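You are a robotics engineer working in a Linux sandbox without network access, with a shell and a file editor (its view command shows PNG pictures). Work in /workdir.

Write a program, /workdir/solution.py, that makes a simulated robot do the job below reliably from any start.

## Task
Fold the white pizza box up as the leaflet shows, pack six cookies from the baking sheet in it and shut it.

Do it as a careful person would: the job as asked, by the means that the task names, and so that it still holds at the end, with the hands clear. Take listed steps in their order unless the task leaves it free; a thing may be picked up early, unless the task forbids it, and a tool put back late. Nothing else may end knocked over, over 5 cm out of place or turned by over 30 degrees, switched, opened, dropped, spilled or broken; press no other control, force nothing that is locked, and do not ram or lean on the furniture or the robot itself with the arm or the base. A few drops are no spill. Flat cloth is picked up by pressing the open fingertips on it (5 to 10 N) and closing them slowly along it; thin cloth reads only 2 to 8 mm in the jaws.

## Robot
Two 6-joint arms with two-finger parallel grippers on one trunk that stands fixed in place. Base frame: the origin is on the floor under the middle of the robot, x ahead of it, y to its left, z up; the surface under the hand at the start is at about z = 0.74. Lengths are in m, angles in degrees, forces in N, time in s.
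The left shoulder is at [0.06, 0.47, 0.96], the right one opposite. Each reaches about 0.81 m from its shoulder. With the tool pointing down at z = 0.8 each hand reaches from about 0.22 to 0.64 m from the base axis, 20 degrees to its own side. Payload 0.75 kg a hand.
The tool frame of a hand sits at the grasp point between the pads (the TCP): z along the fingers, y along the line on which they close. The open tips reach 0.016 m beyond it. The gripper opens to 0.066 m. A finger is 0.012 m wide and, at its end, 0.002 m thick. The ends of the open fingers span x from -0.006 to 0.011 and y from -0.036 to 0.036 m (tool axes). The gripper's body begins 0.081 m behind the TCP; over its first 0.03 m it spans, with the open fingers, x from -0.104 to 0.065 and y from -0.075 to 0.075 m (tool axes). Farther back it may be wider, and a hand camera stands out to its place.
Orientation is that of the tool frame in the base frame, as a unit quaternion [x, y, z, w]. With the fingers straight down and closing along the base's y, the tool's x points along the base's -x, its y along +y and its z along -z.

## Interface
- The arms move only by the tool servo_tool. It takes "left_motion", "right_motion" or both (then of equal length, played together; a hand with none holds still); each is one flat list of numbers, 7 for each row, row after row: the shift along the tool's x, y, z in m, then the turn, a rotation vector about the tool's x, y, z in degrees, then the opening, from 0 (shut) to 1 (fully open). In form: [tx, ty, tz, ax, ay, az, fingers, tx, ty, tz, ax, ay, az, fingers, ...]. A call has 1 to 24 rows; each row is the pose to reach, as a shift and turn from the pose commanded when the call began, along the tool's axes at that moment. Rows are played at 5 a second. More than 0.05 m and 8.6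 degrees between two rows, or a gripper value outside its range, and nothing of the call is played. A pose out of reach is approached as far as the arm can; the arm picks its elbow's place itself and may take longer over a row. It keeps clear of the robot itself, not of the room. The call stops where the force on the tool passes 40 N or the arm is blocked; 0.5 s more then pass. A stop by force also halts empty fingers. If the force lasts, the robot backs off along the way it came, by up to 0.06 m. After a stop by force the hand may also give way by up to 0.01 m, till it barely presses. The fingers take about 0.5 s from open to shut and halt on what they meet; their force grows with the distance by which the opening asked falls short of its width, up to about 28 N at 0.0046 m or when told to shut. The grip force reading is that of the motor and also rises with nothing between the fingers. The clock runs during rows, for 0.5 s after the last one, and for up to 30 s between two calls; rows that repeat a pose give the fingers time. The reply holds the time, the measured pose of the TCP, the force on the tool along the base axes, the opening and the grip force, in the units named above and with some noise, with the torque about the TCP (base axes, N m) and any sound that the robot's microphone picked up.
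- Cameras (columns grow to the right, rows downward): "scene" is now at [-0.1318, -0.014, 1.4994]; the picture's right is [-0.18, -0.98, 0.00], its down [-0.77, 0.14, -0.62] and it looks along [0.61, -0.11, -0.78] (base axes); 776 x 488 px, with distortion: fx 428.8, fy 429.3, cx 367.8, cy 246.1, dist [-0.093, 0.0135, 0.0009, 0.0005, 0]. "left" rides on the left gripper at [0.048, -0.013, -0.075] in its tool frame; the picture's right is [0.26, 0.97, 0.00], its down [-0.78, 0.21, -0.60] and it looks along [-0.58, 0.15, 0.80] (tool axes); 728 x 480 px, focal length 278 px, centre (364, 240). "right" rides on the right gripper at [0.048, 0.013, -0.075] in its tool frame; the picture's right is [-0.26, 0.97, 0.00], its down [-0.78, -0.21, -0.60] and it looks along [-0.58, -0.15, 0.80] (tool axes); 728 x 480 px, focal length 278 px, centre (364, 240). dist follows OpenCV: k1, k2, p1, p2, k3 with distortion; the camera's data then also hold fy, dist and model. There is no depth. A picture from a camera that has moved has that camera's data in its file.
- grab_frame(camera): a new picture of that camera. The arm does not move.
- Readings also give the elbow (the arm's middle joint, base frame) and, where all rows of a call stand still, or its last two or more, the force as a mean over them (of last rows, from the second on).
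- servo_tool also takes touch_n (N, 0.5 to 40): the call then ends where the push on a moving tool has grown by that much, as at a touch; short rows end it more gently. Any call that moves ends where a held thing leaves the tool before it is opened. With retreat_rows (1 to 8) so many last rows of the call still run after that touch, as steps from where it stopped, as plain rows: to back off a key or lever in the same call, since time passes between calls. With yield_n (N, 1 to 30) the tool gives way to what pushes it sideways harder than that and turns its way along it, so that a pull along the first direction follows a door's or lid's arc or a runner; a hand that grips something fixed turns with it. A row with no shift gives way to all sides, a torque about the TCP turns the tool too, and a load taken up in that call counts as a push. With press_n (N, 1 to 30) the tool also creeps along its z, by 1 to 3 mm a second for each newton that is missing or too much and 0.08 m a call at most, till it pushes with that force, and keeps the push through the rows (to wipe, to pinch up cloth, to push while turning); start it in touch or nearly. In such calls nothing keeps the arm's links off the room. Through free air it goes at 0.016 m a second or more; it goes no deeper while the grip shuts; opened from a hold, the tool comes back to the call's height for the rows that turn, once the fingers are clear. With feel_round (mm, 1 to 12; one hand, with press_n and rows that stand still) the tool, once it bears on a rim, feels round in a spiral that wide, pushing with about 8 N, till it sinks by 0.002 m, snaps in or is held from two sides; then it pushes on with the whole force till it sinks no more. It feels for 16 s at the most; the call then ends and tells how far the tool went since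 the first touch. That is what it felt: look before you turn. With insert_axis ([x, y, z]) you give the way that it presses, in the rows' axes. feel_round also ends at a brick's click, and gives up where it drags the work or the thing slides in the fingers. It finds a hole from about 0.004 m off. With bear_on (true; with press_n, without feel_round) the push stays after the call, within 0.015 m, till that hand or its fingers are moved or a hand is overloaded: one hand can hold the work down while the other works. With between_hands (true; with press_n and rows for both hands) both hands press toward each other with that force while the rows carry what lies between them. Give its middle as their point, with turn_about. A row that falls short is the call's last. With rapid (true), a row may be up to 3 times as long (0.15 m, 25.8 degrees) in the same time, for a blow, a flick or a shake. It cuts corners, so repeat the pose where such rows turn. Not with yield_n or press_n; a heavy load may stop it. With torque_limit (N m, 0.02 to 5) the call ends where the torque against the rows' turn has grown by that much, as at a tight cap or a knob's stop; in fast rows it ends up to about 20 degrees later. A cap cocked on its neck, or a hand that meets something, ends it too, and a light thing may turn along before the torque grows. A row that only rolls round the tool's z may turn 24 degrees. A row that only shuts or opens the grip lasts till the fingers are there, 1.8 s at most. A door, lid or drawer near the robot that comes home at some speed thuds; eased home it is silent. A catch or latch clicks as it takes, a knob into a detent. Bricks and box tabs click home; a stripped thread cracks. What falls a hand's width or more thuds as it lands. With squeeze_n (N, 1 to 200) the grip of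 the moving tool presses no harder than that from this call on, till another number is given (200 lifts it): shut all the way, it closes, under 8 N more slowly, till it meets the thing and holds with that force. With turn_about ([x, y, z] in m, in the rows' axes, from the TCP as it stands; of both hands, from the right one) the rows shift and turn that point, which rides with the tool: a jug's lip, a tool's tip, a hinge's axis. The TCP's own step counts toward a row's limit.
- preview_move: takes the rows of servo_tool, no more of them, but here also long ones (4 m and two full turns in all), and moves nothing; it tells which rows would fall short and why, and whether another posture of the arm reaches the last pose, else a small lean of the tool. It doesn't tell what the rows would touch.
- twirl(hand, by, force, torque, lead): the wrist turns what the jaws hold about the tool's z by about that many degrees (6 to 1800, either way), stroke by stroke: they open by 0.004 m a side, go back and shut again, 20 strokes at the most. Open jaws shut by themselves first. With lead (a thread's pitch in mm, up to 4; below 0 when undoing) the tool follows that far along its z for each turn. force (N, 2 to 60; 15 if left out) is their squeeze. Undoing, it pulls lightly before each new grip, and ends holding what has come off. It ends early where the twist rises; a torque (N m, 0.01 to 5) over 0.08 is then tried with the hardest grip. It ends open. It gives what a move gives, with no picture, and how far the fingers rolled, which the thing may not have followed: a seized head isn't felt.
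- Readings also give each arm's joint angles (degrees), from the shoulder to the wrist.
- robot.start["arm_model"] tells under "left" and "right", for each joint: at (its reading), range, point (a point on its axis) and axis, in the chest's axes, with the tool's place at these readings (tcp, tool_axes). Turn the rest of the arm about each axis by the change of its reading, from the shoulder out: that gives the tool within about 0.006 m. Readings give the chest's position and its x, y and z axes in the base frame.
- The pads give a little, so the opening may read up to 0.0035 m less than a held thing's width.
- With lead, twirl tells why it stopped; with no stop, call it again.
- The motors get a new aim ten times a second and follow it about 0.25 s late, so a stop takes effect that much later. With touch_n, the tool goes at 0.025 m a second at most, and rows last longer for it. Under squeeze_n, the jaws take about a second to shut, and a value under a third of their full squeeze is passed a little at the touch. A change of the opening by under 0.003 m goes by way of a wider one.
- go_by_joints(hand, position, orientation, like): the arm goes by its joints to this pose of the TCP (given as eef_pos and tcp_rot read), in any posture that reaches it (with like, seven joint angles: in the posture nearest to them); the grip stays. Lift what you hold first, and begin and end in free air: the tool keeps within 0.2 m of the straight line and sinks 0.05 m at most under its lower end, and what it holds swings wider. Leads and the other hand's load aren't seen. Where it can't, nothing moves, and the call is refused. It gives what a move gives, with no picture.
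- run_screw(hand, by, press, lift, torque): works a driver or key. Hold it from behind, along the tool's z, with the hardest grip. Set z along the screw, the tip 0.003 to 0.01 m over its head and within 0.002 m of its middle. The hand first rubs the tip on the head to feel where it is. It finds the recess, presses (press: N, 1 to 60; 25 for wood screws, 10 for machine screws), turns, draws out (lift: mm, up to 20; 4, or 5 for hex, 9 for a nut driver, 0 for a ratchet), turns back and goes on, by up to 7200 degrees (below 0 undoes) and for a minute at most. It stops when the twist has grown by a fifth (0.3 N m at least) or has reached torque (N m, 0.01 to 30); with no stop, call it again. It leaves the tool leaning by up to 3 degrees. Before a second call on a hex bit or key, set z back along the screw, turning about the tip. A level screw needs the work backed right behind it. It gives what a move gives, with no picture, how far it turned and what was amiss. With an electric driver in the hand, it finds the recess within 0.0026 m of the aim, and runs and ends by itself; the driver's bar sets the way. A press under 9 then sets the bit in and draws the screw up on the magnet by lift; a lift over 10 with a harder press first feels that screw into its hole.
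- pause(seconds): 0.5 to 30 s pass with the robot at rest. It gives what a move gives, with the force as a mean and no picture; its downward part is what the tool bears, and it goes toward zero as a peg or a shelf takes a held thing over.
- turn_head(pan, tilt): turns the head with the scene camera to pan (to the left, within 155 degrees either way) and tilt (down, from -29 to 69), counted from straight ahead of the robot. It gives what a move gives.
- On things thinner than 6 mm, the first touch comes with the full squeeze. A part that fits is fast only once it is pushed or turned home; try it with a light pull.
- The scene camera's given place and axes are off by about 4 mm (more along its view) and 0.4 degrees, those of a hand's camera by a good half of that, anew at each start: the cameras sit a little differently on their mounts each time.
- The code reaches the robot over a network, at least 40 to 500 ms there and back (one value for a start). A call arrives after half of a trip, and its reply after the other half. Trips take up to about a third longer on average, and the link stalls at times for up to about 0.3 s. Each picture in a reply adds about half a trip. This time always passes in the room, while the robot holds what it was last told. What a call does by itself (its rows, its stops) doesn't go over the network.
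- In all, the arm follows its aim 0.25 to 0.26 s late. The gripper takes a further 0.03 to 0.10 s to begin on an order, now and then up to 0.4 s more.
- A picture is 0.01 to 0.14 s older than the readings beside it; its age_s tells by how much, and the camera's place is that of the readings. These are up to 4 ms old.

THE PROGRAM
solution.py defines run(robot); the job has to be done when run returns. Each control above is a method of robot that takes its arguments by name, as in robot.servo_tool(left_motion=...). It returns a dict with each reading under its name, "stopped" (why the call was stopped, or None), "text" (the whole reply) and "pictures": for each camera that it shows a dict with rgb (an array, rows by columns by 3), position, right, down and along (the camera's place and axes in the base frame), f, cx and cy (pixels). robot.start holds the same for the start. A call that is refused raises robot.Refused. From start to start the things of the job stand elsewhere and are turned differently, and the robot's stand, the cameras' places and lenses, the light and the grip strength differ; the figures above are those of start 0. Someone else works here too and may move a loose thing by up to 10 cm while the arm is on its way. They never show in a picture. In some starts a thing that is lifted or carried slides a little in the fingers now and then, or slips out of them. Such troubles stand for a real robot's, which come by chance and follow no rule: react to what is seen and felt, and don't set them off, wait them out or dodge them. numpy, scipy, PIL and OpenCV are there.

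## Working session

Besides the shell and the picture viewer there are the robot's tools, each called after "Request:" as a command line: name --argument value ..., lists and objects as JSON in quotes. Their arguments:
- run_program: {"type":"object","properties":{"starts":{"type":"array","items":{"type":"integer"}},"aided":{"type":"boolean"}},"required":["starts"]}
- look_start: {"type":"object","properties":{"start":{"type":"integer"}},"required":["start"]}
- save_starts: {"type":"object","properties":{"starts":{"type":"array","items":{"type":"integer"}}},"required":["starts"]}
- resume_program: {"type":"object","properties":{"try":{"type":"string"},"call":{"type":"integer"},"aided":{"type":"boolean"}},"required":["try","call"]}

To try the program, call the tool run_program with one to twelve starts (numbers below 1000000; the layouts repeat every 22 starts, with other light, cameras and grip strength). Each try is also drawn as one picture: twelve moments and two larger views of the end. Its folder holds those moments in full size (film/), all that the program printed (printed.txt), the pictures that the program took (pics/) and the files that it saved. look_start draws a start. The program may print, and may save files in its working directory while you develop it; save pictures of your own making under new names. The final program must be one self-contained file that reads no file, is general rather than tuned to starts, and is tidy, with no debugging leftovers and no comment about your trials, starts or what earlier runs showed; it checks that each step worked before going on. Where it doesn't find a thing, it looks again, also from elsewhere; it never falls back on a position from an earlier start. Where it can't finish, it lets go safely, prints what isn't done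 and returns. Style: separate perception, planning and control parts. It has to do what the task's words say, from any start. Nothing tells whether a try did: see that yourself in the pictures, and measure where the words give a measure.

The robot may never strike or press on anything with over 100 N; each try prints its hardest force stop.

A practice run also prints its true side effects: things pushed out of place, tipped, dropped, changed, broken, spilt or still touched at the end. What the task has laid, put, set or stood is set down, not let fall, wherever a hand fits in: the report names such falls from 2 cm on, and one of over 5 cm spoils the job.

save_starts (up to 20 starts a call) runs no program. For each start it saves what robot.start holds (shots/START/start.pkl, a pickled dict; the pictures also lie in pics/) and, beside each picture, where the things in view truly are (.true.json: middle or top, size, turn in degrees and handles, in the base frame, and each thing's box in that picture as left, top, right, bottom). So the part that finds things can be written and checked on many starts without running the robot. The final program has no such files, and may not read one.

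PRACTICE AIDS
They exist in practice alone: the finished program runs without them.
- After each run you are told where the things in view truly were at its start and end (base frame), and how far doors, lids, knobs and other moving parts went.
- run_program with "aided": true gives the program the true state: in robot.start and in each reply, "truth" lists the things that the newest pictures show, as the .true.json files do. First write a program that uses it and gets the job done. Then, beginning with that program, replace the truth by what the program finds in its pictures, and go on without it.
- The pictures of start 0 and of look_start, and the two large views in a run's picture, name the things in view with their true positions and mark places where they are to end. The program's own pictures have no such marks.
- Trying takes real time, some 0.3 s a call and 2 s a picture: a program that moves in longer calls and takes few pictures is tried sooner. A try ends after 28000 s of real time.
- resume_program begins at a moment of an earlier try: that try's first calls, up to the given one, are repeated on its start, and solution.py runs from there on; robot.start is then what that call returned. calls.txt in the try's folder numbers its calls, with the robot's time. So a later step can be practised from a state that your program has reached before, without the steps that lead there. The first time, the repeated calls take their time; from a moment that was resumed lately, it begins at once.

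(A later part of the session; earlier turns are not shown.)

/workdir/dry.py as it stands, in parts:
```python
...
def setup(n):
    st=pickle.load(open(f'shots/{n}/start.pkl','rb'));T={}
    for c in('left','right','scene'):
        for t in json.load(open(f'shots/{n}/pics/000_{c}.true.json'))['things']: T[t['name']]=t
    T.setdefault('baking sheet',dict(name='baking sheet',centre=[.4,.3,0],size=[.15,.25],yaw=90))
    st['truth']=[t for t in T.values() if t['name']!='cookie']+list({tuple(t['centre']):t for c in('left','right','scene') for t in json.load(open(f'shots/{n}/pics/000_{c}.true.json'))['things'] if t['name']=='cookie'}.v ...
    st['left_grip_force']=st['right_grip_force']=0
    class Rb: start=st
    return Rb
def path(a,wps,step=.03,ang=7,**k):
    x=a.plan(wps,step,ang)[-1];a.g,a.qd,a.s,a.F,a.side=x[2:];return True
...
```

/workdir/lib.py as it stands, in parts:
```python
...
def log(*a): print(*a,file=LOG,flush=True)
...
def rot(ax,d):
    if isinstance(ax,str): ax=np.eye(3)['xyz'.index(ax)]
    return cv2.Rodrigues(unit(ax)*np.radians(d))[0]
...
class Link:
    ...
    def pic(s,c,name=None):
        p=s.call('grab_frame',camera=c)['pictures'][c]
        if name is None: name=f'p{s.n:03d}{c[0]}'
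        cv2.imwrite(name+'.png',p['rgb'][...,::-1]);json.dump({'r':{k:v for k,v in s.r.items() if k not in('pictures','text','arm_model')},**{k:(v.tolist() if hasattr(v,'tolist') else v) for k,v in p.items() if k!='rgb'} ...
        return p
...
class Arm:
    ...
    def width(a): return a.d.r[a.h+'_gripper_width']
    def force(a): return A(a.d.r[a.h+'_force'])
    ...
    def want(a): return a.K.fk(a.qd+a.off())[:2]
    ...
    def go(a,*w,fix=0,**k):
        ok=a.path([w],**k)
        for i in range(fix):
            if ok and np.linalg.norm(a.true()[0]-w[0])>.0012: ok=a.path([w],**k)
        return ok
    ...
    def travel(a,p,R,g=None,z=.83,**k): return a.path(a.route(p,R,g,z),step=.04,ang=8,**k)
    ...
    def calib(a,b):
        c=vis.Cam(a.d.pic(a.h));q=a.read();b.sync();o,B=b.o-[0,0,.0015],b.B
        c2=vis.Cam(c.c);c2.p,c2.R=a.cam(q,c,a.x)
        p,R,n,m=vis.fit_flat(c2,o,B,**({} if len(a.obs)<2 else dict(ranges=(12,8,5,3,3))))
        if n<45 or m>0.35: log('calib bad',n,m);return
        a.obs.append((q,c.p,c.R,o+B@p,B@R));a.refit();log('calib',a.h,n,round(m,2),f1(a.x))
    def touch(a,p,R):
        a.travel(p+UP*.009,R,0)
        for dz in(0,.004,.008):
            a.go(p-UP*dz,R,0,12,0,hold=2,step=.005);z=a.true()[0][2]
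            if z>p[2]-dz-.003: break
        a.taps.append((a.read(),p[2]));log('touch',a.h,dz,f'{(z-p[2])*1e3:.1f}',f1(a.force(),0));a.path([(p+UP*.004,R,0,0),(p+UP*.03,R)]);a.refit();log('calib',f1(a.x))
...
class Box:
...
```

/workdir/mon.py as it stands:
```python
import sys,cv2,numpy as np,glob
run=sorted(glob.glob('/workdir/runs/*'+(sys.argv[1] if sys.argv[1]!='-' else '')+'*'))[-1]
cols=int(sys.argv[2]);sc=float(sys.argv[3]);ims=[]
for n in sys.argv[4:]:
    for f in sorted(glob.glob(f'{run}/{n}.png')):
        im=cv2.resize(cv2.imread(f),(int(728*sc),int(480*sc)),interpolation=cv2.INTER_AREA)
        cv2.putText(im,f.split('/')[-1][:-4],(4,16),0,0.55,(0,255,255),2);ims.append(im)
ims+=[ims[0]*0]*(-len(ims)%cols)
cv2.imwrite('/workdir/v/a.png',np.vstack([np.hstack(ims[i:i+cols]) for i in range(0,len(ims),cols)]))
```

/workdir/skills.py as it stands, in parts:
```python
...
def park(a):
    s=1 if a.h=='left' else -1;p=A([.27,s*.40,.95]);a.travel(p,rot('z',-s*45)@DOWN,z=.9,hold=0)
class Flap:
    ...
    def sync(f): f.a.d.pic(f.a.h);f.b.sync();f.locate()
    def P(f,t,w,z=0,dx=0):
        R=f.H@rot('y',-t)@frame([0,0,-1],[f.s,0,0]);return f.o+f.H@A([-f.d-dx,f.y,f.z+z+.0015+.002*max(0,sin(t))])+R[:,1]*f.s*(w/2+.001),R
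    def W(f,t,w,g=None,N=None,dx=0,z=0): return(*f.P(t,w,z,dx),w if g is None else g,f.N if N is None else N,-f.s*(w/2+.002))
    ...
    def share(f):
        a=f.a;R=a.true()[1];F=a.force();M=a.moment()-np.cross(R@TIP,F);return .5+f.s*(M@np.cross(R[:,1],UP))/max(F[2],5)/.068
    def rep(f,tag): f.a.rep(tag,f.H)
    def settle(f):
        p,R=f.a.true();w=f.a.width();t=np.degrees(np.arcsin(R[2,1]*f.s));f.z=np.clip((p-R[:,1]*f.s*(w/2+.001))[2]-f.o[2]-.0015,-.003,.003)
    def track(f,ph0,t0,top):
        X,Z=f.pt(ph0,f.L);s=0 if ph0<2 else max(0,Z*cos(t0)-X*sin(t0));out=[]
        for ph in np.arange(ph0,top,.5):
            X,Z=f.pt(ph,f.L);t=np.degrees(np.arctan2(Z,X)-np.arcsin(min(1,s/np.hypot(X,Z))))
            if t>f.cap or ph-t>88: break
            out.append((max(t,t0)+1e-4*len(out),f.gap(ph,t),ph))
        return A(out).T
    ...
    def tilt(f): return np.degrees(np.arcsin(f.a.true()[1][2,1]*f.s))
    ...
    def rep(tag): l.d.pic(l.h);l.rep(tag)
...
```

```bash
cd /workdir; for n in 0 21 10 14; do sed -n '/ shut l/,/front done/p' runs/056_start$n/log.txt | sed -E 's/ ([lr][bf]e)=[0-9]+//g' | cut -c1-170; done; sed -n '/#cookies/,/sweep/p' runs/056_start10/log.txt | sed -E 's/ ([lr][bf]e|[lr]s|fw|iw|wt|[lr]lw|lf)=[0-9]+//g; s/\] \[[-0-9. ]*\] F/] F/' | cut -c1-130|tail -n 26
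```

```text
245 shut l e [-2.8 0.2 -1.8] [0.5 0.1 -0.9] F [0 -3 -4] w 8.3 28 box[398 -122 742] 179 iw=111 fw=90 wt=70 rs=92
255 top (-0.07, 40, 15, 1) r e [-4.9 -12.5 -27.4] [-2.4 0.9 0.6] F [-1 -1 14] w 0.2 21 box[406 -118 743] 180 t1 iw=111 fw=90 wt=69 ls=88 rs=92
258 open l e [0.2 -0.2 0.2] [-0.0 0.0 -0.1] F [2 -4 -1] w 35.3 0 box[406 -117 742] 179 wt=64 iw=98 fw=89 ls=88 rs=88
261 front done l e [-2.1 2.9 -6.0] [0.9 0.5 0.0] F [0 -0 -2] w 39.9 0 box[407 -109 741] -179 iw=66 ls=81 wt=44 fw=52 rs=80
245 shut l e [-2.7 1.6 -2.2] [0.8 0.1 -0.2] F [4 -9 6] w 8.3 15 box[372 -120 741] -178 iw=121 fw=91 wt=58 rs=92
255 top (-0.07, 40, 15, 1) r e [1.3 -0.3 2.5] [0.2 -0.1 0.2] F [-1 -2 28] w 0.0 16 box[372 -119 742] -179 iw=118 fw=90 wt=62 ls=88 rs=92
258 open l e [0.0 0.0 -0.0] [-0.0 -0.0 -0.1] F [-1 1 -0] w 34.6 0 box[372 -119 742] -179 iw=94 fw=89 wt=76 ls=88 rs=88
261 front done l e [-0.4 6.4 -6.7] [1.3 0.6 -0.2] F [-0 -0 -4] w 39.8 0 box[371 -108 741] -179 iw=69 wt=40 ls=83 fw=63 rs=83
243 shut l e [-4.7 0.5 -1.9] [0.6 0.3 -0.7] F [-5 4 -3] w 8.5 24 box[377 -127 742] 180 iw=110 fw=90 wt=70 rs=92
253 top (-0.07, 30, 15, 1) r e [-1.1 3.9 3.9] [-0.0 0.3 0.5] F [-12 -9 30] w 0.1 25 box[388 -120 744] 179 t1 iw=109 wt=71 fw=90 ls=88 rs=91
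SOUND ['heard: click, click']
256 open l e [-0.7 0.9 0.2] [0.2 0.1 -0.1] F [-2 4 -1] w 35.5 0 box[388 -120 743] 179 t1 wt=92 iw=87 fw=89 ls=89 rs=90
259 front done l e [0.7 -1.6 0.1] [0.2 0.2 -0.0] F [0 -1 -3] w 40.6 0 box[388 -120 741] 179 wt=92 ls=90 iw=87 fw=89 rs=90
258 shut l e [-7.4 -1.8 -1.3] [0.4 0.5 -0.9] F [-7 6 7] w 8.1 22 box[376 -122 741] -179 iw=110 fw=90 wt=70 rs=92
268 top (-0.07, 30, 15, 1) r e [0.1 1.4 2.5] [0.6 -0.1 -0.3] F [-3 -3 29] w 0.3 25 box[389 -118 742] -179 iw=106 fw=90 wt=74 ls=88 rs=91
SOUND ['heard: click, click']
271 open l e [0.3 0.5 -1.2] [0.0 -0.1 -0.0] F [1 -2 2] w 35.5 0 box[389 -118 742] -179 fw=90 iw=88 wt=91 ls=89 rs=89
274 front done l e [-0.5 2.5 -1.5] [0.6 0.3 -0.0] F [1 -2 -3] w 40.4 0 box[389 -118 742] -179 wt=92 ls=89 fw=89 iw=88 rs=89
468 set r e [0.8 0.1 0.5] F [2 1 0] w 49.1 9 box[363 -115 741] 180
placed ['[0 -2 0]']
477 cookie (10, 0, 0) (0, -20, 0) 0 0 r e [-5.6 3.1 0.1] F [2 3 0] w 48.5 9 box[363 -115 741] 180
482 set r e [0.6 0.6 1.2] F [-1 -2 1] w 48.5 9 box[363 -115 741] 180
placed ['[0 -3 0]']
492 cookie (10, 0, 0) (5, 45, 0) 0 1 l e [0.2 2.3 -2.6] F [-4 5 3] w 49.0 9 box[363 -115 741] 180
497 set l e [0.8 -0.6 0.4] F [-4 9 2] w 49.0 9 box[363 -115 741] 180
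placed ['[-3 2 0]']
508 cookie (0, -20, 0) (0, -20, 0) 0 0 r e [3.2 -4.6 -3.7] F [0 -0 10] w 40.7 0 box[363 -116 741] 180
513 set r e [0.6 -0.0 1.2] F [-3 -3 0] w 40.7 0 box[363 -117 741] 180
placed []
523 cookie (5, 0, 0) (20, 0, 0) 0 0 l e [-0.0 -0.9 0.8] F [1 0 -0] w 48.4 8 box[363 -117 741] 180
528 set l e [-0.7 -2.5 3.2] F [-2 6 2] w 48.4 9 box[363 -117 741] 180
placed ['[-2 6 0]']
537 cookie (5, 0, 0) (20, 20, 0) 0 3 l e [0.4 -0.6 -0.1] F [-2 2 2] w 49.3 5 box[363 -117 741] 180
542 set l e [0.1 -0.1 -0.2] F [7 -11 -3] w 49.3 6 box[363 -117 741] 180
placed ['[-5 5 0]']
551 cookie (0, 0, 0) (5, 45, 0) 0 1 l e [1.2 -0.9 0.3] F [-2 1 1] w 48.8 9 box[363 -117 741] 180
556 set l e [5.1 -3.3 9.9] F [1 2 21] w 48.9 9 box[363 -117 741] 180
placed ['[-2 1 20]']
#lid
566 anchor l e [-2.6 1.9 -4.8] F [-5 6 12] w 0.1 7 box[360 -114 741] 180
570 pinch r e [-0.4 0.2 -0.5] F [1 -0 3] w 2.5 8 box[360 -114 741] 180
573 lid lifted (45, 1) r e [1.6 -1.1 0.6] F [-1 -7 -1] w 2.5 9 box[360 -115 742] 179 l=6
576 lid rest r e [-0.8 -2.2 -2.7] F [2 0 -2] w 30.6 0 box[359 -116 741] 179
STRAIN sweep 140 (15, 90)
```

```bash
cd /workdir; grep -n 'STOP\|SHORT' runs/056_start10/log.txt | cut -c1-200; python3 mon.py 056_start10 3 .7 'p49[5-9]l' 'p50[0-9]r' 'p57[0-9]s' 'p58[0-4]s'; ls runs/056_start10 | grep 'p\(49\|50\|57\|58\).*png' | tr '\n' ' '; tail -n 3 runs/056_start10/log.txt | cut -c1-200
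```

```text
72:STOP stopped in row 4 (right hand): the held thing left the tool; the commanded pose is now the measured one
86:STOP stopped in row 1 (right hand): the force on the tool passed its limit at 45 N (the readings are from after the stop); the commanded pose is now the me
87:STOP stopped in row 4 (right hand): the force on the tool passed its limit at 42 N (the readings are from after the stop); the commanded pose is now the me
131:STOP stopped in row 17 (right hand): the force on the tool passed its limit at 42 N (the readings are from after the stop); the commanded pose is now the m
p494l.png p500l.png p503r.png p573s.png p576s.png p580s.png p583s.png p585s.png p589s.png 611 let go l e [1.4 -1.8 0.4] [-0.1 -0.1 0.3] F [-0 -1 -4] w 50.2 0 box[360 -118 741] 179 bw=3 rbe=95 lbe=89 wt=92 rfe=90 iw=88 fw=89 rs=90
614 free l e [2.1 -2.3 3.0] [-0.2 -0.2 0.3] F [1 -1 -2] w 50.2 0 box[360 -118 741] 179 wt=92 rbe=95 rfe=90 bw=3 iw=88 fw=89 lbe=89 l=-4
617 end r e [1.8 -0.3 2.2] [-0.5 0.3 -0.1] F [3 0 0] w 59.9 0 box[360 -118 741] 179 rlw=90 lf=51 l=-4 llw=95 rbe=95 bw=3 lbe=89 rs=90
```

View /workdir/v/a.png

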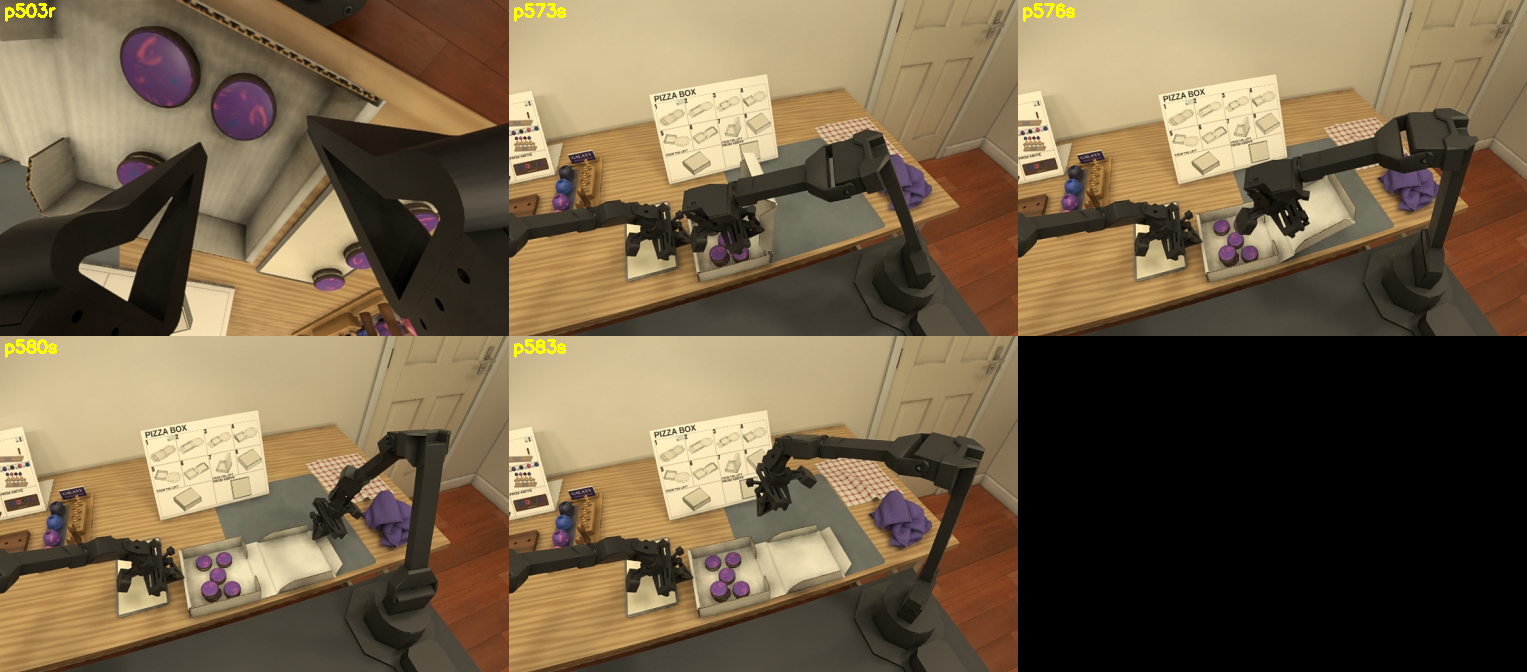

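```bash
cd /workdir
cat > exp1.py <<'E'
import sys,traceback; sys.path.insert(0,'/workdir')
from skills import *
def run(robot):
    d=Link(robot);b=Box(d);a=Arm(d,'right');l=Arm(d,'left');a.o=l;l.o=a;a.calib(b);park(l)
    for x,y,yaw,t in[(20,-60,0,0),(-50,20,70,20),(40,60,-60,0),(-30,240,-100,0)]:
        a.travel(b.W(x,y,110),rot('z',yaw)@rot('x',t)@DOWN);a.calib(b)
    a.touch(b.W(0,30,1.5),DOWN)
    for k in('llw','ls'):
        f=Flap(a,b,k,ys=(0,.02,-.02,.04));a.travel(*f.P(0,OPEN,.02),OPEN);f.sync()
        for dx in(.003,0,.006):
          for t0 in(-2.9,-2.5,-2.1,-1.7):
            f.ph=0;f.N=17;f.d=min(.026,.063-f.L);f.z=0
            a.go(*f.P(t0,OPEN,.005),OPEN,fix=1);ok=a.go(*f.W(t0,OPEN,N=13),hold=1)
            if ok:
                f.settle();F=a.force()[2];f.z+=.001*np.clip((F-28)/4,0,2)-.001*np.clip((14.6-F)/3,0,2);ok=a.go(*f.W(t0,OPEN),hold=1)
            if ok:
                sh=f.share();F=a.force()[2];ti=f.tilt();T,Wd,Ph=f.track(0,t0,13.4);g=Wd[-1]-.022;end=T[-1]
                ok=a.path([f.W(t0,Wd[0],g,dx=0)],squeeze_n=8,hold=3);w1=a.width()
            if ok: ok=a.path([f.W(t0,Wd[0],g,dx=dx)],squeeze_n=14,hold=2)
            if ok:
                w2=a.width();Fx=(f.H.T@a.force())[0];t2=f.tilt();sh2=f.share();S=d.r['right_grip_force'];Wd=Wd+np.clip(w2-Wd[0],-.004,.004);ts=np.r_[t0+.4*np.arange(1,7),np.arange(t0+3.4,end-.5,1.2),end]
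                way=lambda ts,dx,k=0:[f.W(t,np.interp(t,T,Wd),g,(f.N+max(0,t)*.45),dx=dx) for t in ts]
                ok=a.path(way(ts,dx),hold=1);d.pic('right')
                log(f"{k} dx{dx*1e3:.0f} t{t0} ti{ti:.1f}/{t2:.1f} sh{sh:.1f}/{sh2:.1f} F{F:.0f} w{w1*1e3:.0f}/{w2*1e3:.0f}/{a.width()*1e3:.0f} S{S:.0f} Fx{Fx:.0f}/{(f.H.T@a.force())[0]:.0f} tilt{f.tilt()-end:.1f} ->",d.now.get(k,{}).get('now'))
                if ok: a.path(way([t0+6,t0+3],0)+[f.W(t0+3,Wd[0],g,0,z=.001)],hold=0)
            p,R=a.want();a.path([(p+UP*.004,R,None,0),(p+UP*.006,R,OPEN),f.P(0,OPEN,.012)],hold=0);f.sync()
        a.go(*f.P(0,OPEN,.05),hold=0);a.rep('end')
E
cp exp1.py solution.py; python3 - <<'E' | grep -v '^touch\|^calib\|^  \|^llw\|^ls'
from dry import *
import exp1
for n in(4,12,17,20): print(n);exp1.run(setup(n))
E
```

```text
4
12Traceback (most recent call last):
  File "<stdin>", line 3, in <module>
  File "/workdir/exp1.py", line 13, in run
    a.go(*f.P(t0,OPEN,.005),OPEN,fix=1);ok=a.go(*f.W(t0,OPEN,N=13),hold=1)
    ~~~~^^^^^^^^^^^^^^^^^^^^^^^^^^^^^^^
  File "/workdir/lib.py", line 123, in go
    ok=a.path([w],**k)
  File "/workdir/dry.py", line 15, in path
    x=a.plan(wps,step,ang)[-1];a.g,a.qd,a.s,a.F,a.side=x[2:];return True
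      ~~~~~~^^^^^^^^^^^^^^
  File "/workdir/lib.py", line 93, in plan
    if e>2e-3: raise Unreachable(f'{a.h} {e:.3f} {f1(qn)} {f1(p1,3)}')
               ^^^^^^^^^^^^^^^^^^^^^^^^^^^^^^^^^^^^^^^^^^^^^^^^^^^^^^^
lib.Unreachable: right 0.031 [39.3 70.0 25.0 1.8 85.5 -52.6] [0.514 -0.092 0.746]
```

```bash
cd /workdir; sed -i "s/        f=Flap(a,b,k,ys=(0,.02,-.02,.04));a.travel/        f=Flap(a,b,k,ys=(0,.02,-.02,.04))\n        if f.cost>50: continue\n        a.travel/" exp1.py; cp exp1.py solution.py; python3 - <<'E' | grep -v '^touch\|^calib\|^  \|^llw\|^ls'
from dry import *
import exp1
for n in(4,12,17,18,6): print(n);exp1.run(setup(n))
E
```

```text
4
12Traceback (most recent call last):
  File "<stdin>", line 3, in <module>
  File "/workdir/exp1.py", line 15, in run
    a.go(*f.P(t0,OPEN,.005),OPEN,fix=1);ok=a.go(*f.W(t0,OPEN,N=13),hold=1)
    ~~~~^^^^^^^^^^^^^^^^^^^^^^^^^^^^^^^
  File "/workdir/lib.py", line 123, in go
    ok=a.path([w],**k)
  File "/workdir/dry.py", line 15, in path
    x=a.plan(wps,step,ang)[-1];a.g,a.qd,a.s,a.F,a.side=x[2:];return True
      ~~~~~~^^^^^^^^^^^^^^
  File "/workdir/lib.py", line 93, in plan
    if e>2e-3: raise Unreachable(f'{a.h} {e:.3f} {f1(qn)} {f1(p1,3)}')
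               ^^^^^^^^^^^^^^^^^^^^^^^^^^^^^^^^^^^^^^^^^^^^^^^^^^^^^^^
lib.Unreachable: right 0.031 [39.3 70.0 25.0 1.8 85.5 -52.6] [0.514 -0.092 0.746]
```

```bash
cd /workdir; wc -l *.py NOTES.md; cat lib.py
```

```text
  182 dev.py
  120 dev2.py
   83 dev3.py
   36 dry.py
   29 exp1.py
   17 lay.py
  211 lib.py
   28 main_dev.py
    9 mon.py
   19 rect.py
  283 skills.py
   29 solution.py
   12 t1.py
    9 t10.py
    8 t11.py
    9 t12.py
    4 t13.py
   32 t2.py
   33 t3.py
   13 t4.py
   22 t5.py
    7 t6.py
   38 t7.py
    8 t8.py
   17 t9.py
   60 vis.py
   27 NOTES.md
 1345 total
import numpy as np, json, pickle, glob, cv2, vis
from scipy.spatial.transform import Rotation as Rot
from scipy.optimize import least_squares
np.set_printoptions(precision=4,suppress=True,linewidth=200)
A=np.array;UP=A([0,0,1.]);TABLE=.74;OPEN=.066;TIP=A([.003,0,.016]);DOWN=np.diag([-1,1,-1.])
LOG=open('log.txt','a')
def log(*a): print(*a,file=LOG,flush=True)
def f1(v,n=1): return '['+' '.join(f'{x:.{n}f}' for x in v)+']'
def sin(a): return np.sin(np.radians(a))
def cos(a): return np.cos(np.radians(a))
def unit(v): return A(v,float)/np.linalg.norm(v)
def rot(ax,d):
    if isinstance(ax,str): ax=np.eye(3)['xyz'.index(ax)]
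    return cv2.Rodrigues(unit(ax)*np.radians(d))[0]
def turn(v): return cv2.Rodrigues(np.radians(A(v,float)))[0]
def rv(R): return Rot.from_matrix(R).as_rotvec(degrees=True)
def frame(z,y):
    z=unit(z);y=unit(y-z*(A(y)@z));return np.c_[np.cross(y,z),y,z]
HAND=A([(0,s*y,-z,r) for s in(1,-1) for y,z,r in((1,6,5),(4,20,9),(9,40,15),(11,65,21))]+[(0,y,-112,24) for y in(-55,-20,20,55)]+[(45,0,-98,24),(40,0,-125,25),(-45,0,-128,31),(-76,0,-128,31),(0,0,-165,40),(0,0,-216,45)])*1e-3
def gap(S,T):
    if S.ndim==3: return gap(S[0],T) if T.ndim==2 else min(gap(S[0],T[0]),gap(S[1],T[1]))
    return(np.linalg.norm(S[:,None,:3]-T[None,:,:3],axis=2)-S[:,None,3]-T[None,:,3]).min()
class Unreachable(Exception): pass
class Link:
    def __init__(s,robot): s.robot=robot;s.r={};s.seen={};s.now={};s.n=0;s.note(robot.start)
    def note(s,r):
        s.r={**s.r,**r};s.now={}
        if r.get('truth'): s.cookies=[A(t['centre']) for t in r['truth'] if t['name']=='cookie']
        for t in r.get('truth',[]) or []:
            k=t['name'].replace('white pizza box','').strip();k=''.join(w[0] for w in k.split()) if 'pizza' in t['name'] else k
            s.seen[k or 'b']=s.now[k or 'b']=t
        return r
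    def call(s,name,**k):
        s.n+=1;r=s.note(getattr(s.robot,name)(**k))
        if 'click' in r['text'] or 'thud' in r['text'] or 'sound' in r['text']: log('SOUND',[l for l in r['text'].split('\n') if 'click' in l or 'thud' in l or 'sound' in l])
        return r
    def pic(s,c,name=None):
        p=s.call('grab_frame',camera=c)['pictures'][c]
        if name is None: name=f'p{s.n:03d}{c[0]}'
        cv2.imwrite(name+'.png',p['rgb'][...,::-1]);json.dump({'r':{k:v for k,v in s.r.items() if k not in('pictures','text','arm_model')},**{k:(v.tolist() if hasattr(v,'tolist') else v) for k,v in p.items() if k!='rgb'}},open(name+'.json','w'))
        return p
    def state(s):
        b=s.now.get('b');o=f"box{f1(A(b['centre'])*1e3,0)} {b['yaw']:.0f}"+(f" t{b['tilt']}" if b['tilt'] else '') if b else ''
        return o+''.join(f" {k}={t['now']:.0f}" for k,t in s.now.items() if k in PAN and abs(t['now'])>1.5)
import math
def ry(a): c,s=math.cos(a),math.sin(a);return A([[c,0,s],[0,1,0],[-s,0,c]])
def rz(a): c,s=math.cos(a),math.sin(a);return A([[c,-s,0],[s,c,0],[0,0,1]])
def cross(a,b): return a[...,[1,2,0]]*b[...,[2,0,1]]-a[...,[2,0,1]]*b[...,[1,2,0]]
class Kin:
    U=A([.0595,0,.3]);T=A([0,0,.1997])+TIP
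    def __init__(s,start,h):
        m=start['arm_model'][h];k=[0,1,3,4,5,6];s.rng=A(m['range'])[k];s.pt=A(m['point'])[k]+start['chest position'];s.S=s.pt[1];s.sg=A([1,1,1,1,1,1.])
        if h=='left': s.sg[[0,3,5]]=-1
    def fk(s,q):
        q=np.radians(q*s.sg);R1=rz(q[0]);E=s.S+R1@(ry(q[1])@s.U);R3=R1@ry(q[1]+q[2]);W=E+R3[:,2]*.3;R4=R3@rz(q[3]);R=R4@ry(q[4])@rz(q[5]);p=W+R@s.T
        P=A([s.S,s.S,E,W-R3[:,2]*.1,W,W+R[:,2]*.1047]);X=A([UP,R1[:,1],R1[:,1],R3[:,2],R4[:,1],R[:,2]])*s.sg[:,None]
        return p,R,np.concatenate([cross(X,p-P),X],1).T,P
    def ik(s,p,R,q=None):
        w=p-R@s.T-s.S;r=math.hypot(w[0],w[1]);D=math.hypot(r,w[2]);L=math.hypot(.0595,.3);k=math.atan2(.0595,.3);e=max(0,D-L-.2999,.06-D);D=min(max(D,.06),L+.2999)
        q0=math.atan2(w[1],w[0]);q1=math.atan2(r,w[2])-math.acos((L*L+D*D-.09)/(2*L*D))-k;q2=k+math.pi-math.acos((L*L+.09-D*D)/(.6*L))
        M=(rz(q0)@ry(q1+q2)).T@R;o=np.degrees([q0,q1,q2,math.atan2(M[1,2],M[0,2]),math.acos(min(1,M[2,2])),math.atan2(M[2,1],-M[2,0])])*s.sg
        if q is not None: o[3::2]+=360*np.round((q[3::2]-o[3::2])/360)
        c=np.clip(o,s.rng[:,0],s.rng[:,1]);return c,e+np.abs(c-o).max()*.0174
    def solve(s,p,R): return s.ik(p,R)
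class Arm:
    GIVE=A([.9,.2,.2,.8,.37,3.])
    def __init__(a,d,h):
        a.d=d;a.h=h;a.K=Kin(d.robot.start,h);a.x=np.zeros(12);a.loc=np.zeros(6);a.obs=[];a.taps=[];a.s=np.zeros(6);a.g=min(OPEN,a.width());a.F=0;a.stops=0;a.side=0;a.rebase();a.last=a.want()
    def width(a): return a.d.r[a.h+'_gripper_width']
    def force(a): return A(a.d.r[a.h+'_force'])
    def moment(a): return A(a.d.r[a.h+'_moment'])
    def pose(a):
        R=Rot.from_quat(a.d.r[a.h+'_tcp_rot']).as_matrix();return a.d.r[a.h+'_eef_pos']+R@TIP,R
    def read(a): return a.K.ik(*a.pose(),A(a.d.r[a.h+'_joint angles'])[[0,1,3,4,5,6]])[0]
    def off(a): return a.x[:6]+a.loc
    def true(a): return a.K.fk(a.read()+a.off())[:2]
    def want(a): return a.K.fk(a.qd+a.off())[:2]
    def rebase(a): a.qd=a.read();a.cmd=a.command(a.qd,a.s)
    def command(a,q,s,F=0,arm=0):
        p,R,J,P=a.K.fk(q);X=J[3:].T;g=np.zeros(6)
        for pt,j,m in((P[2],2,.6),(P[4],4,1),(p-R[:,2]*.116,6,1.06)): g[:j]-=m*cross(X[:j],pt-P[:j])[:,2]
        e=A([0,1.04,.7,3.2,2.56,0])*g-s*(A([.1,.11,.23,.14,.22,.16])+A([0,.62,.18,0,0,0])*np.abs(g))
        f=F*UP if np.isscalar(F) else F
        return a.K.fk(q-e-a.GIVE*(J.T@np.r_[f,np.cross(R[:,1]*arm,f)]))[:2]
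    def plan(a,wps,step,ang):
        """wps: (p,R[,opening[,press[,lever]]])"""
        p,R=a.want();v=A([a.g,a.F,a.side]);q=a.qd;s=a.s;seq=[]
        for w in wps:
            p1,R1=A(w[0],float),w[1];v1=A([v[i] if len(w)<=i+2 or w[i+2] is None else w[i+2] for i in range(3)])
            r=rv(R.T@R1);n=int(max(np.linalg.norm(p1-p)/step,np.linalg.norm(r)/ang))+1
            for i in range(1,n+1):
                qn,e=a.K.ik(p+(p1-p)*i/n,R@turn(r*i/n),q+a.off());qn=qn-a.off();g,F,arm=v1 if i==n else v+(v1-v)*i/n
                if e>2e-3: raise Unreachable(f'{a.h} {e:.3f} {f1(qn)} {f1(p1,3)}')
                s=np.clip(s+(qn-q)/.15,-1,1);q=qn
                if F>3: s[1]=1
                seq.append((*a.command(q,s,F,arm),g,q,s,F,arm))
            p,R,v=p1,R1,v1
        return seq
    def path(a,wps,step=.03,ang=7,hold=1,free=None,**k):
        raw=a.plan(wps,step,ang);seq=[];p,R=a.cmd
        for x in raw:
            r=rv(R.T@x[1]);n=int(max(np.linalg.norm(x[0]-p)/.046,np.linalg.norm(r)/8.3))+1
            seq+=[(p+(x[0]-p)*i/n,R@turn(r*i/n),*x[2:]) for i in range(1,n+1)];p,R=x[:2]
        g=a.g
        for i,x in enumerate(seq):
            rest=[y[2] for y in seq[i:]];final=all(abs(y-rest[-1])<.0032 for y in rest)
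            want=rest[-1] if final else x[2]
            if abs(want-g)>=.0032: g=want
            seq[i]=(*x[:2],g,*x[3:])
        seq+=[seq[-1]]*hold
        while seq:
            part,seq=seq[:24],seq[24:];p0,R0=a.cmd;p0=p0-R0@TIP
            rows=[float(x) for p,R,g,*_ in part for x in(*(R0.T@(p-R@TIP-p0)),*rv(R0.T@R),min(1,max(0,g/OPEN)))]
            r=a.d.call('servo_tool',**{a.h+'_motion':rows},**k)
            a.cmd=part[-1][:2];a.g,a.qd,a.s,a.F,a.side=part[-1][2:];a.last=a.want()
            if 'short' in r['text']: 
                log('SHORT',[l for l in r['text'].split('\n') if 'short' in l][0][:200]);a.cmd=a.pose();a.qd=a.read();a.F=0;return False
            if r['stopped']:
                log('STOP',r['stopped'][:150]);a.stops+='force' in r['stopped'];a.cmd=a.pose();a.qd=a.read();a.F=0;return False
        if (a.F==0 if free is None else free): a.rebase()
        return True
    def go(a,*w,fix=0,**k):
        ok=a.path([w],**k)
        for i in range(fix):
            if ok and np.linalg.norm(a.true()[0]-w[0])>.0012: ok=a.path([w],**k)
        return ok
    def above(a,p,R,z,q):
        up=A([*p[:2],max(p[2],z)]);u=unit([*(p-a.K.pt[0])[:2],0])
        for back in np.arange(0,.12,.01):
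            q1,e=a.K.ik(up-u*back,R,q)
            if e<1e-4 and q1[2]>min(22,q[2]-1): break
        return up-u*back,q1
    def route(a,p,R,g=None,z=.83):
        p0,R0=a.want();up,q0=a.above(p0,R0,z,a.qd+a.off());top,q1=a.above(p,R,z,a.K.solve(p,R)[0])
        n=int(np.abs(q1-q0).max()/25)+1;wps=[(up,R0)] if up[2]>p0[2]+.002 else []
        for u in np.arange(1,n+1)/n:
            q=q0+(q1-q0)*u;c,Q=a.K.fk(q)[:2];wps.append((a.above(c,Q,up[2]+(top[2]-up[2])*u,q)[0],Q,g))
        return wps+[(p,R,g)]
    def travel(a,p,R,g=None,z=.83,**k): return a.path(a.route(p,R,g,z),step=.04,ang=8,**k)
    def both(a,q=None,w=None):
        q=a.qd+a.off() if q is None else q;return A([a.body(q,w),a.body(q-a.off(),w)])
    def shut(a,g=0,S=200):
        p,R=a.want();a.go(p,R,g,squeeze_n=S,hold=3)
        for i in range(5):
            w=a.width()
            if w<.004: break
            a.d.call('pause',seconds=.5)
            if w-a.width()<.0006: break
    def body(a,q=None,w=None):
        p,R,_,P=a.K.fk(a.qd+a.off() if q is None else q);S=HAND.copy();S[:8,1]+=np.sign(S[:8,1])*(a.g if w is None else w)/2
        u=np.linspace(0,1,6)[:,None];return np.r_[np.c_[p+S[:,:3]@R.T,S[:,3]],np.c_[P[3]+(P[2]-P[3])*u,np.full(6,.042)]]
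    def rep(a,tag='',B=np.eye(3)):
        p,R=a.true();w,W=a.last
        log(a.d.n,tag,a.h[0],'e',f1(B.T@(p-w)*1e3),f1(B.T@rv(R@W.T)),'F',f1(B.T@a.force(),0),f"w {a.width()*1e3:.1f} {a.d.r[a.h+'_grip_force']:.0f}",a.d.state())
    def cam(a,q,c,x):
        t,T=a.K.fk(q)[:2];t1,T1=a.K.fk(q+x[:6])[:2];Rd=T1@T.T
        return t1+Rd@(c.p-t+T@x[6:9]*1e-3),Rd@c.R@turn(x[9:12])
    def calib(a,b):
        c=vis.Cam(a.d.pic(a.h));q=a.read();b.sync();o,B=b.o-[0,0,.0015],b.B
        c2=vis.Cam(c.c);c2.p,c2.R=a.cam(q,c,a.x)
        p,R,n,m=vis.fit_flat(c2,o,B,**({} if len(a.obs)<2 else dict(ranges=(12,8,5,3,3))))
        if n<45 or m>0.35: log('calib bad',n,m);return
        a.obs.append((q,c.p,c.R,o+B@p,B@R));a.refit();log('calib',a.h,n,round(m,2),f1(a.x))
    def touch(a,p,R):
        a.travel(p+UP*.009,R,0)
        for dz in(0,.004,.008):
            a.go(p-UP*dz,R,0,12,0,hold=2,step=.005);z=a.true()[0][2]
            if z>p[2]-dz-.003: break
        a.taps.append((a.read(),p[2]));log('touch',a.h,dz,f'{(z-p[2])*1e3:.1f}',f1(a.force(),0));a.path([(p+UP*.004,R,0,0),(p+UP*.03,R)]);a.refit();log('calib',f1(a.x))
    def refit(a):
        class C: pass
        def res(x,obs):
            out=[]
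            for q,C.p,C.R,p,R in obs:
                pc,Rc=a.cam(q,C,x);v=C.R.T@(a.K.fk(q)[0]-C.p);out+=[*(p+R@v-pc-Rc@v)*1e3,*rv(R@Rc.T)*3]
            return out+[(a.K.fk(q+x[:6])[0][2]-z)*3e3 for q,z in a.taps]
        a.x=least_squares(lambda x:np.r_[res(x,a.obs),x[:6]/4,x[6:9]/1.5,x[9:]/.2],a.x).x
PAN={'rs':('b',(96.5,0),0,48.1),'ls':('b',(-96.5,0),180,48.1),
'rfe':('rs',(120.8,-98),-90,60.8),'lfe':('ls',(-120.8,-98),-90,60.8),'rbe':('rs',(120.8,98),90,57.6),'lbe':('ls',(-120.8,98),90,57.6),
'fw':('b',(0,-101.5),-90,48.2),'wt':('fw',(0,-149.7),-90,6.9),'iw':('wt',(0,-156.6),-90,47),
'bw':('b',(0,101.5),90,48.5),'l':('bw',(0,150),90,192.5),'rlw':('l',(92,260),0,40),'llw':('l',(-92,260),180,40),'lf':('l',(0,342.5),90,40.9)}
class Box:
    def __init__(b,d): b.d=d;b.ang={k:0. for k in PAN};b.sync()
    def sync(b):
        d=b.d;P=[];Q=[];W=[]
        for k,t in d.seen.items():
            if k in PAN and 'now' in t: b.ang[k]=t['now']
        if 'b' in d.now: P.append([0,0]);Q.append(d.now['b']['centre'][:2])
        o0,B0=getattr(b,'o',None),getattr(b,'B',None);b.o=np.zeros(3);b.B=np.eye(3)
        for k,u in d.now.items():
            if k in PAN and k not in('rlw','llw'): P.append(b.hinge(k)[0][:2]);Q.append(u['pivot'][:2])
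        t=d.seen['b'];yaw=t['yaw'] if 'b' in d.now or B0 is None else rv(B0)[2]
        if not P: b.o,b.B=o0,B0;return b
        P=A(P);Q=A(Q);f=lambda x:np.r_[((P@rot('z',x[2])[:2,:2].T+x[:2]-Q)*1e3).ravel(),(x[2]-yaw)*(1 if 'b' in d.now else .1)]
        x=least_squares(f,[*t['centre'][:2],yaw]).x;b.o=A([x[0],x[1],TABLE+.0015]);b.B=rot('z',x[2]);return b
    def panel(b,k,ang=None):
        if k=='b': return b.o,b.B
        o,H=b.hinge(k,ang);par,p,a,L=PAN[k];R=H@rot('y',-{**b.ang,**(ang or {})}[k])@rot('z',-a)
        return o-R@A([*p,0])*1e-3,R
    def hinge(b,k,ang=None):
        par,p,a,L=PAN[k];o,R=b.panel(par,ang);return o+R@A([*p,0])*1e-3,R@rot('z',a)
    def W(b,x,y,z): return b.o+b.B@A([x,y,z])*1e-3
def save(d,b,*arms):
    pickle.dump((d.seen,d.n,{k:v for k,v in b.__dict__.items() if k!='d'},[{k:v for k,v in a.__dict__.items() if k not in('d','o')} for a in arms]),open(f'state{d.n}.pkl','wb'));log('saved',d.n)
def load(robot,run,n):
    seen,n,B,As=pickle.load(open(glob.glob(f'/workdir/runs/{run}*/state{n}.pkl')[0],'rb'))
    d=Link.__new__(Link);d.robot=robot;d.seen=seen;d.n=n;d.r={};d.note(robot.start);d.call('pause',seconds=0.5);out=[]
    for C,x in[(Box,B)]+[(Arm,x) for x in As]: a=C.__new__(C);a.__dict__.update(x);a.d=d;out.append(a)
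    for a in out[1:]: a.rebase();a.F=0
    out[1].o=out[2];out[2].o=out[1]
    return d,*out
```

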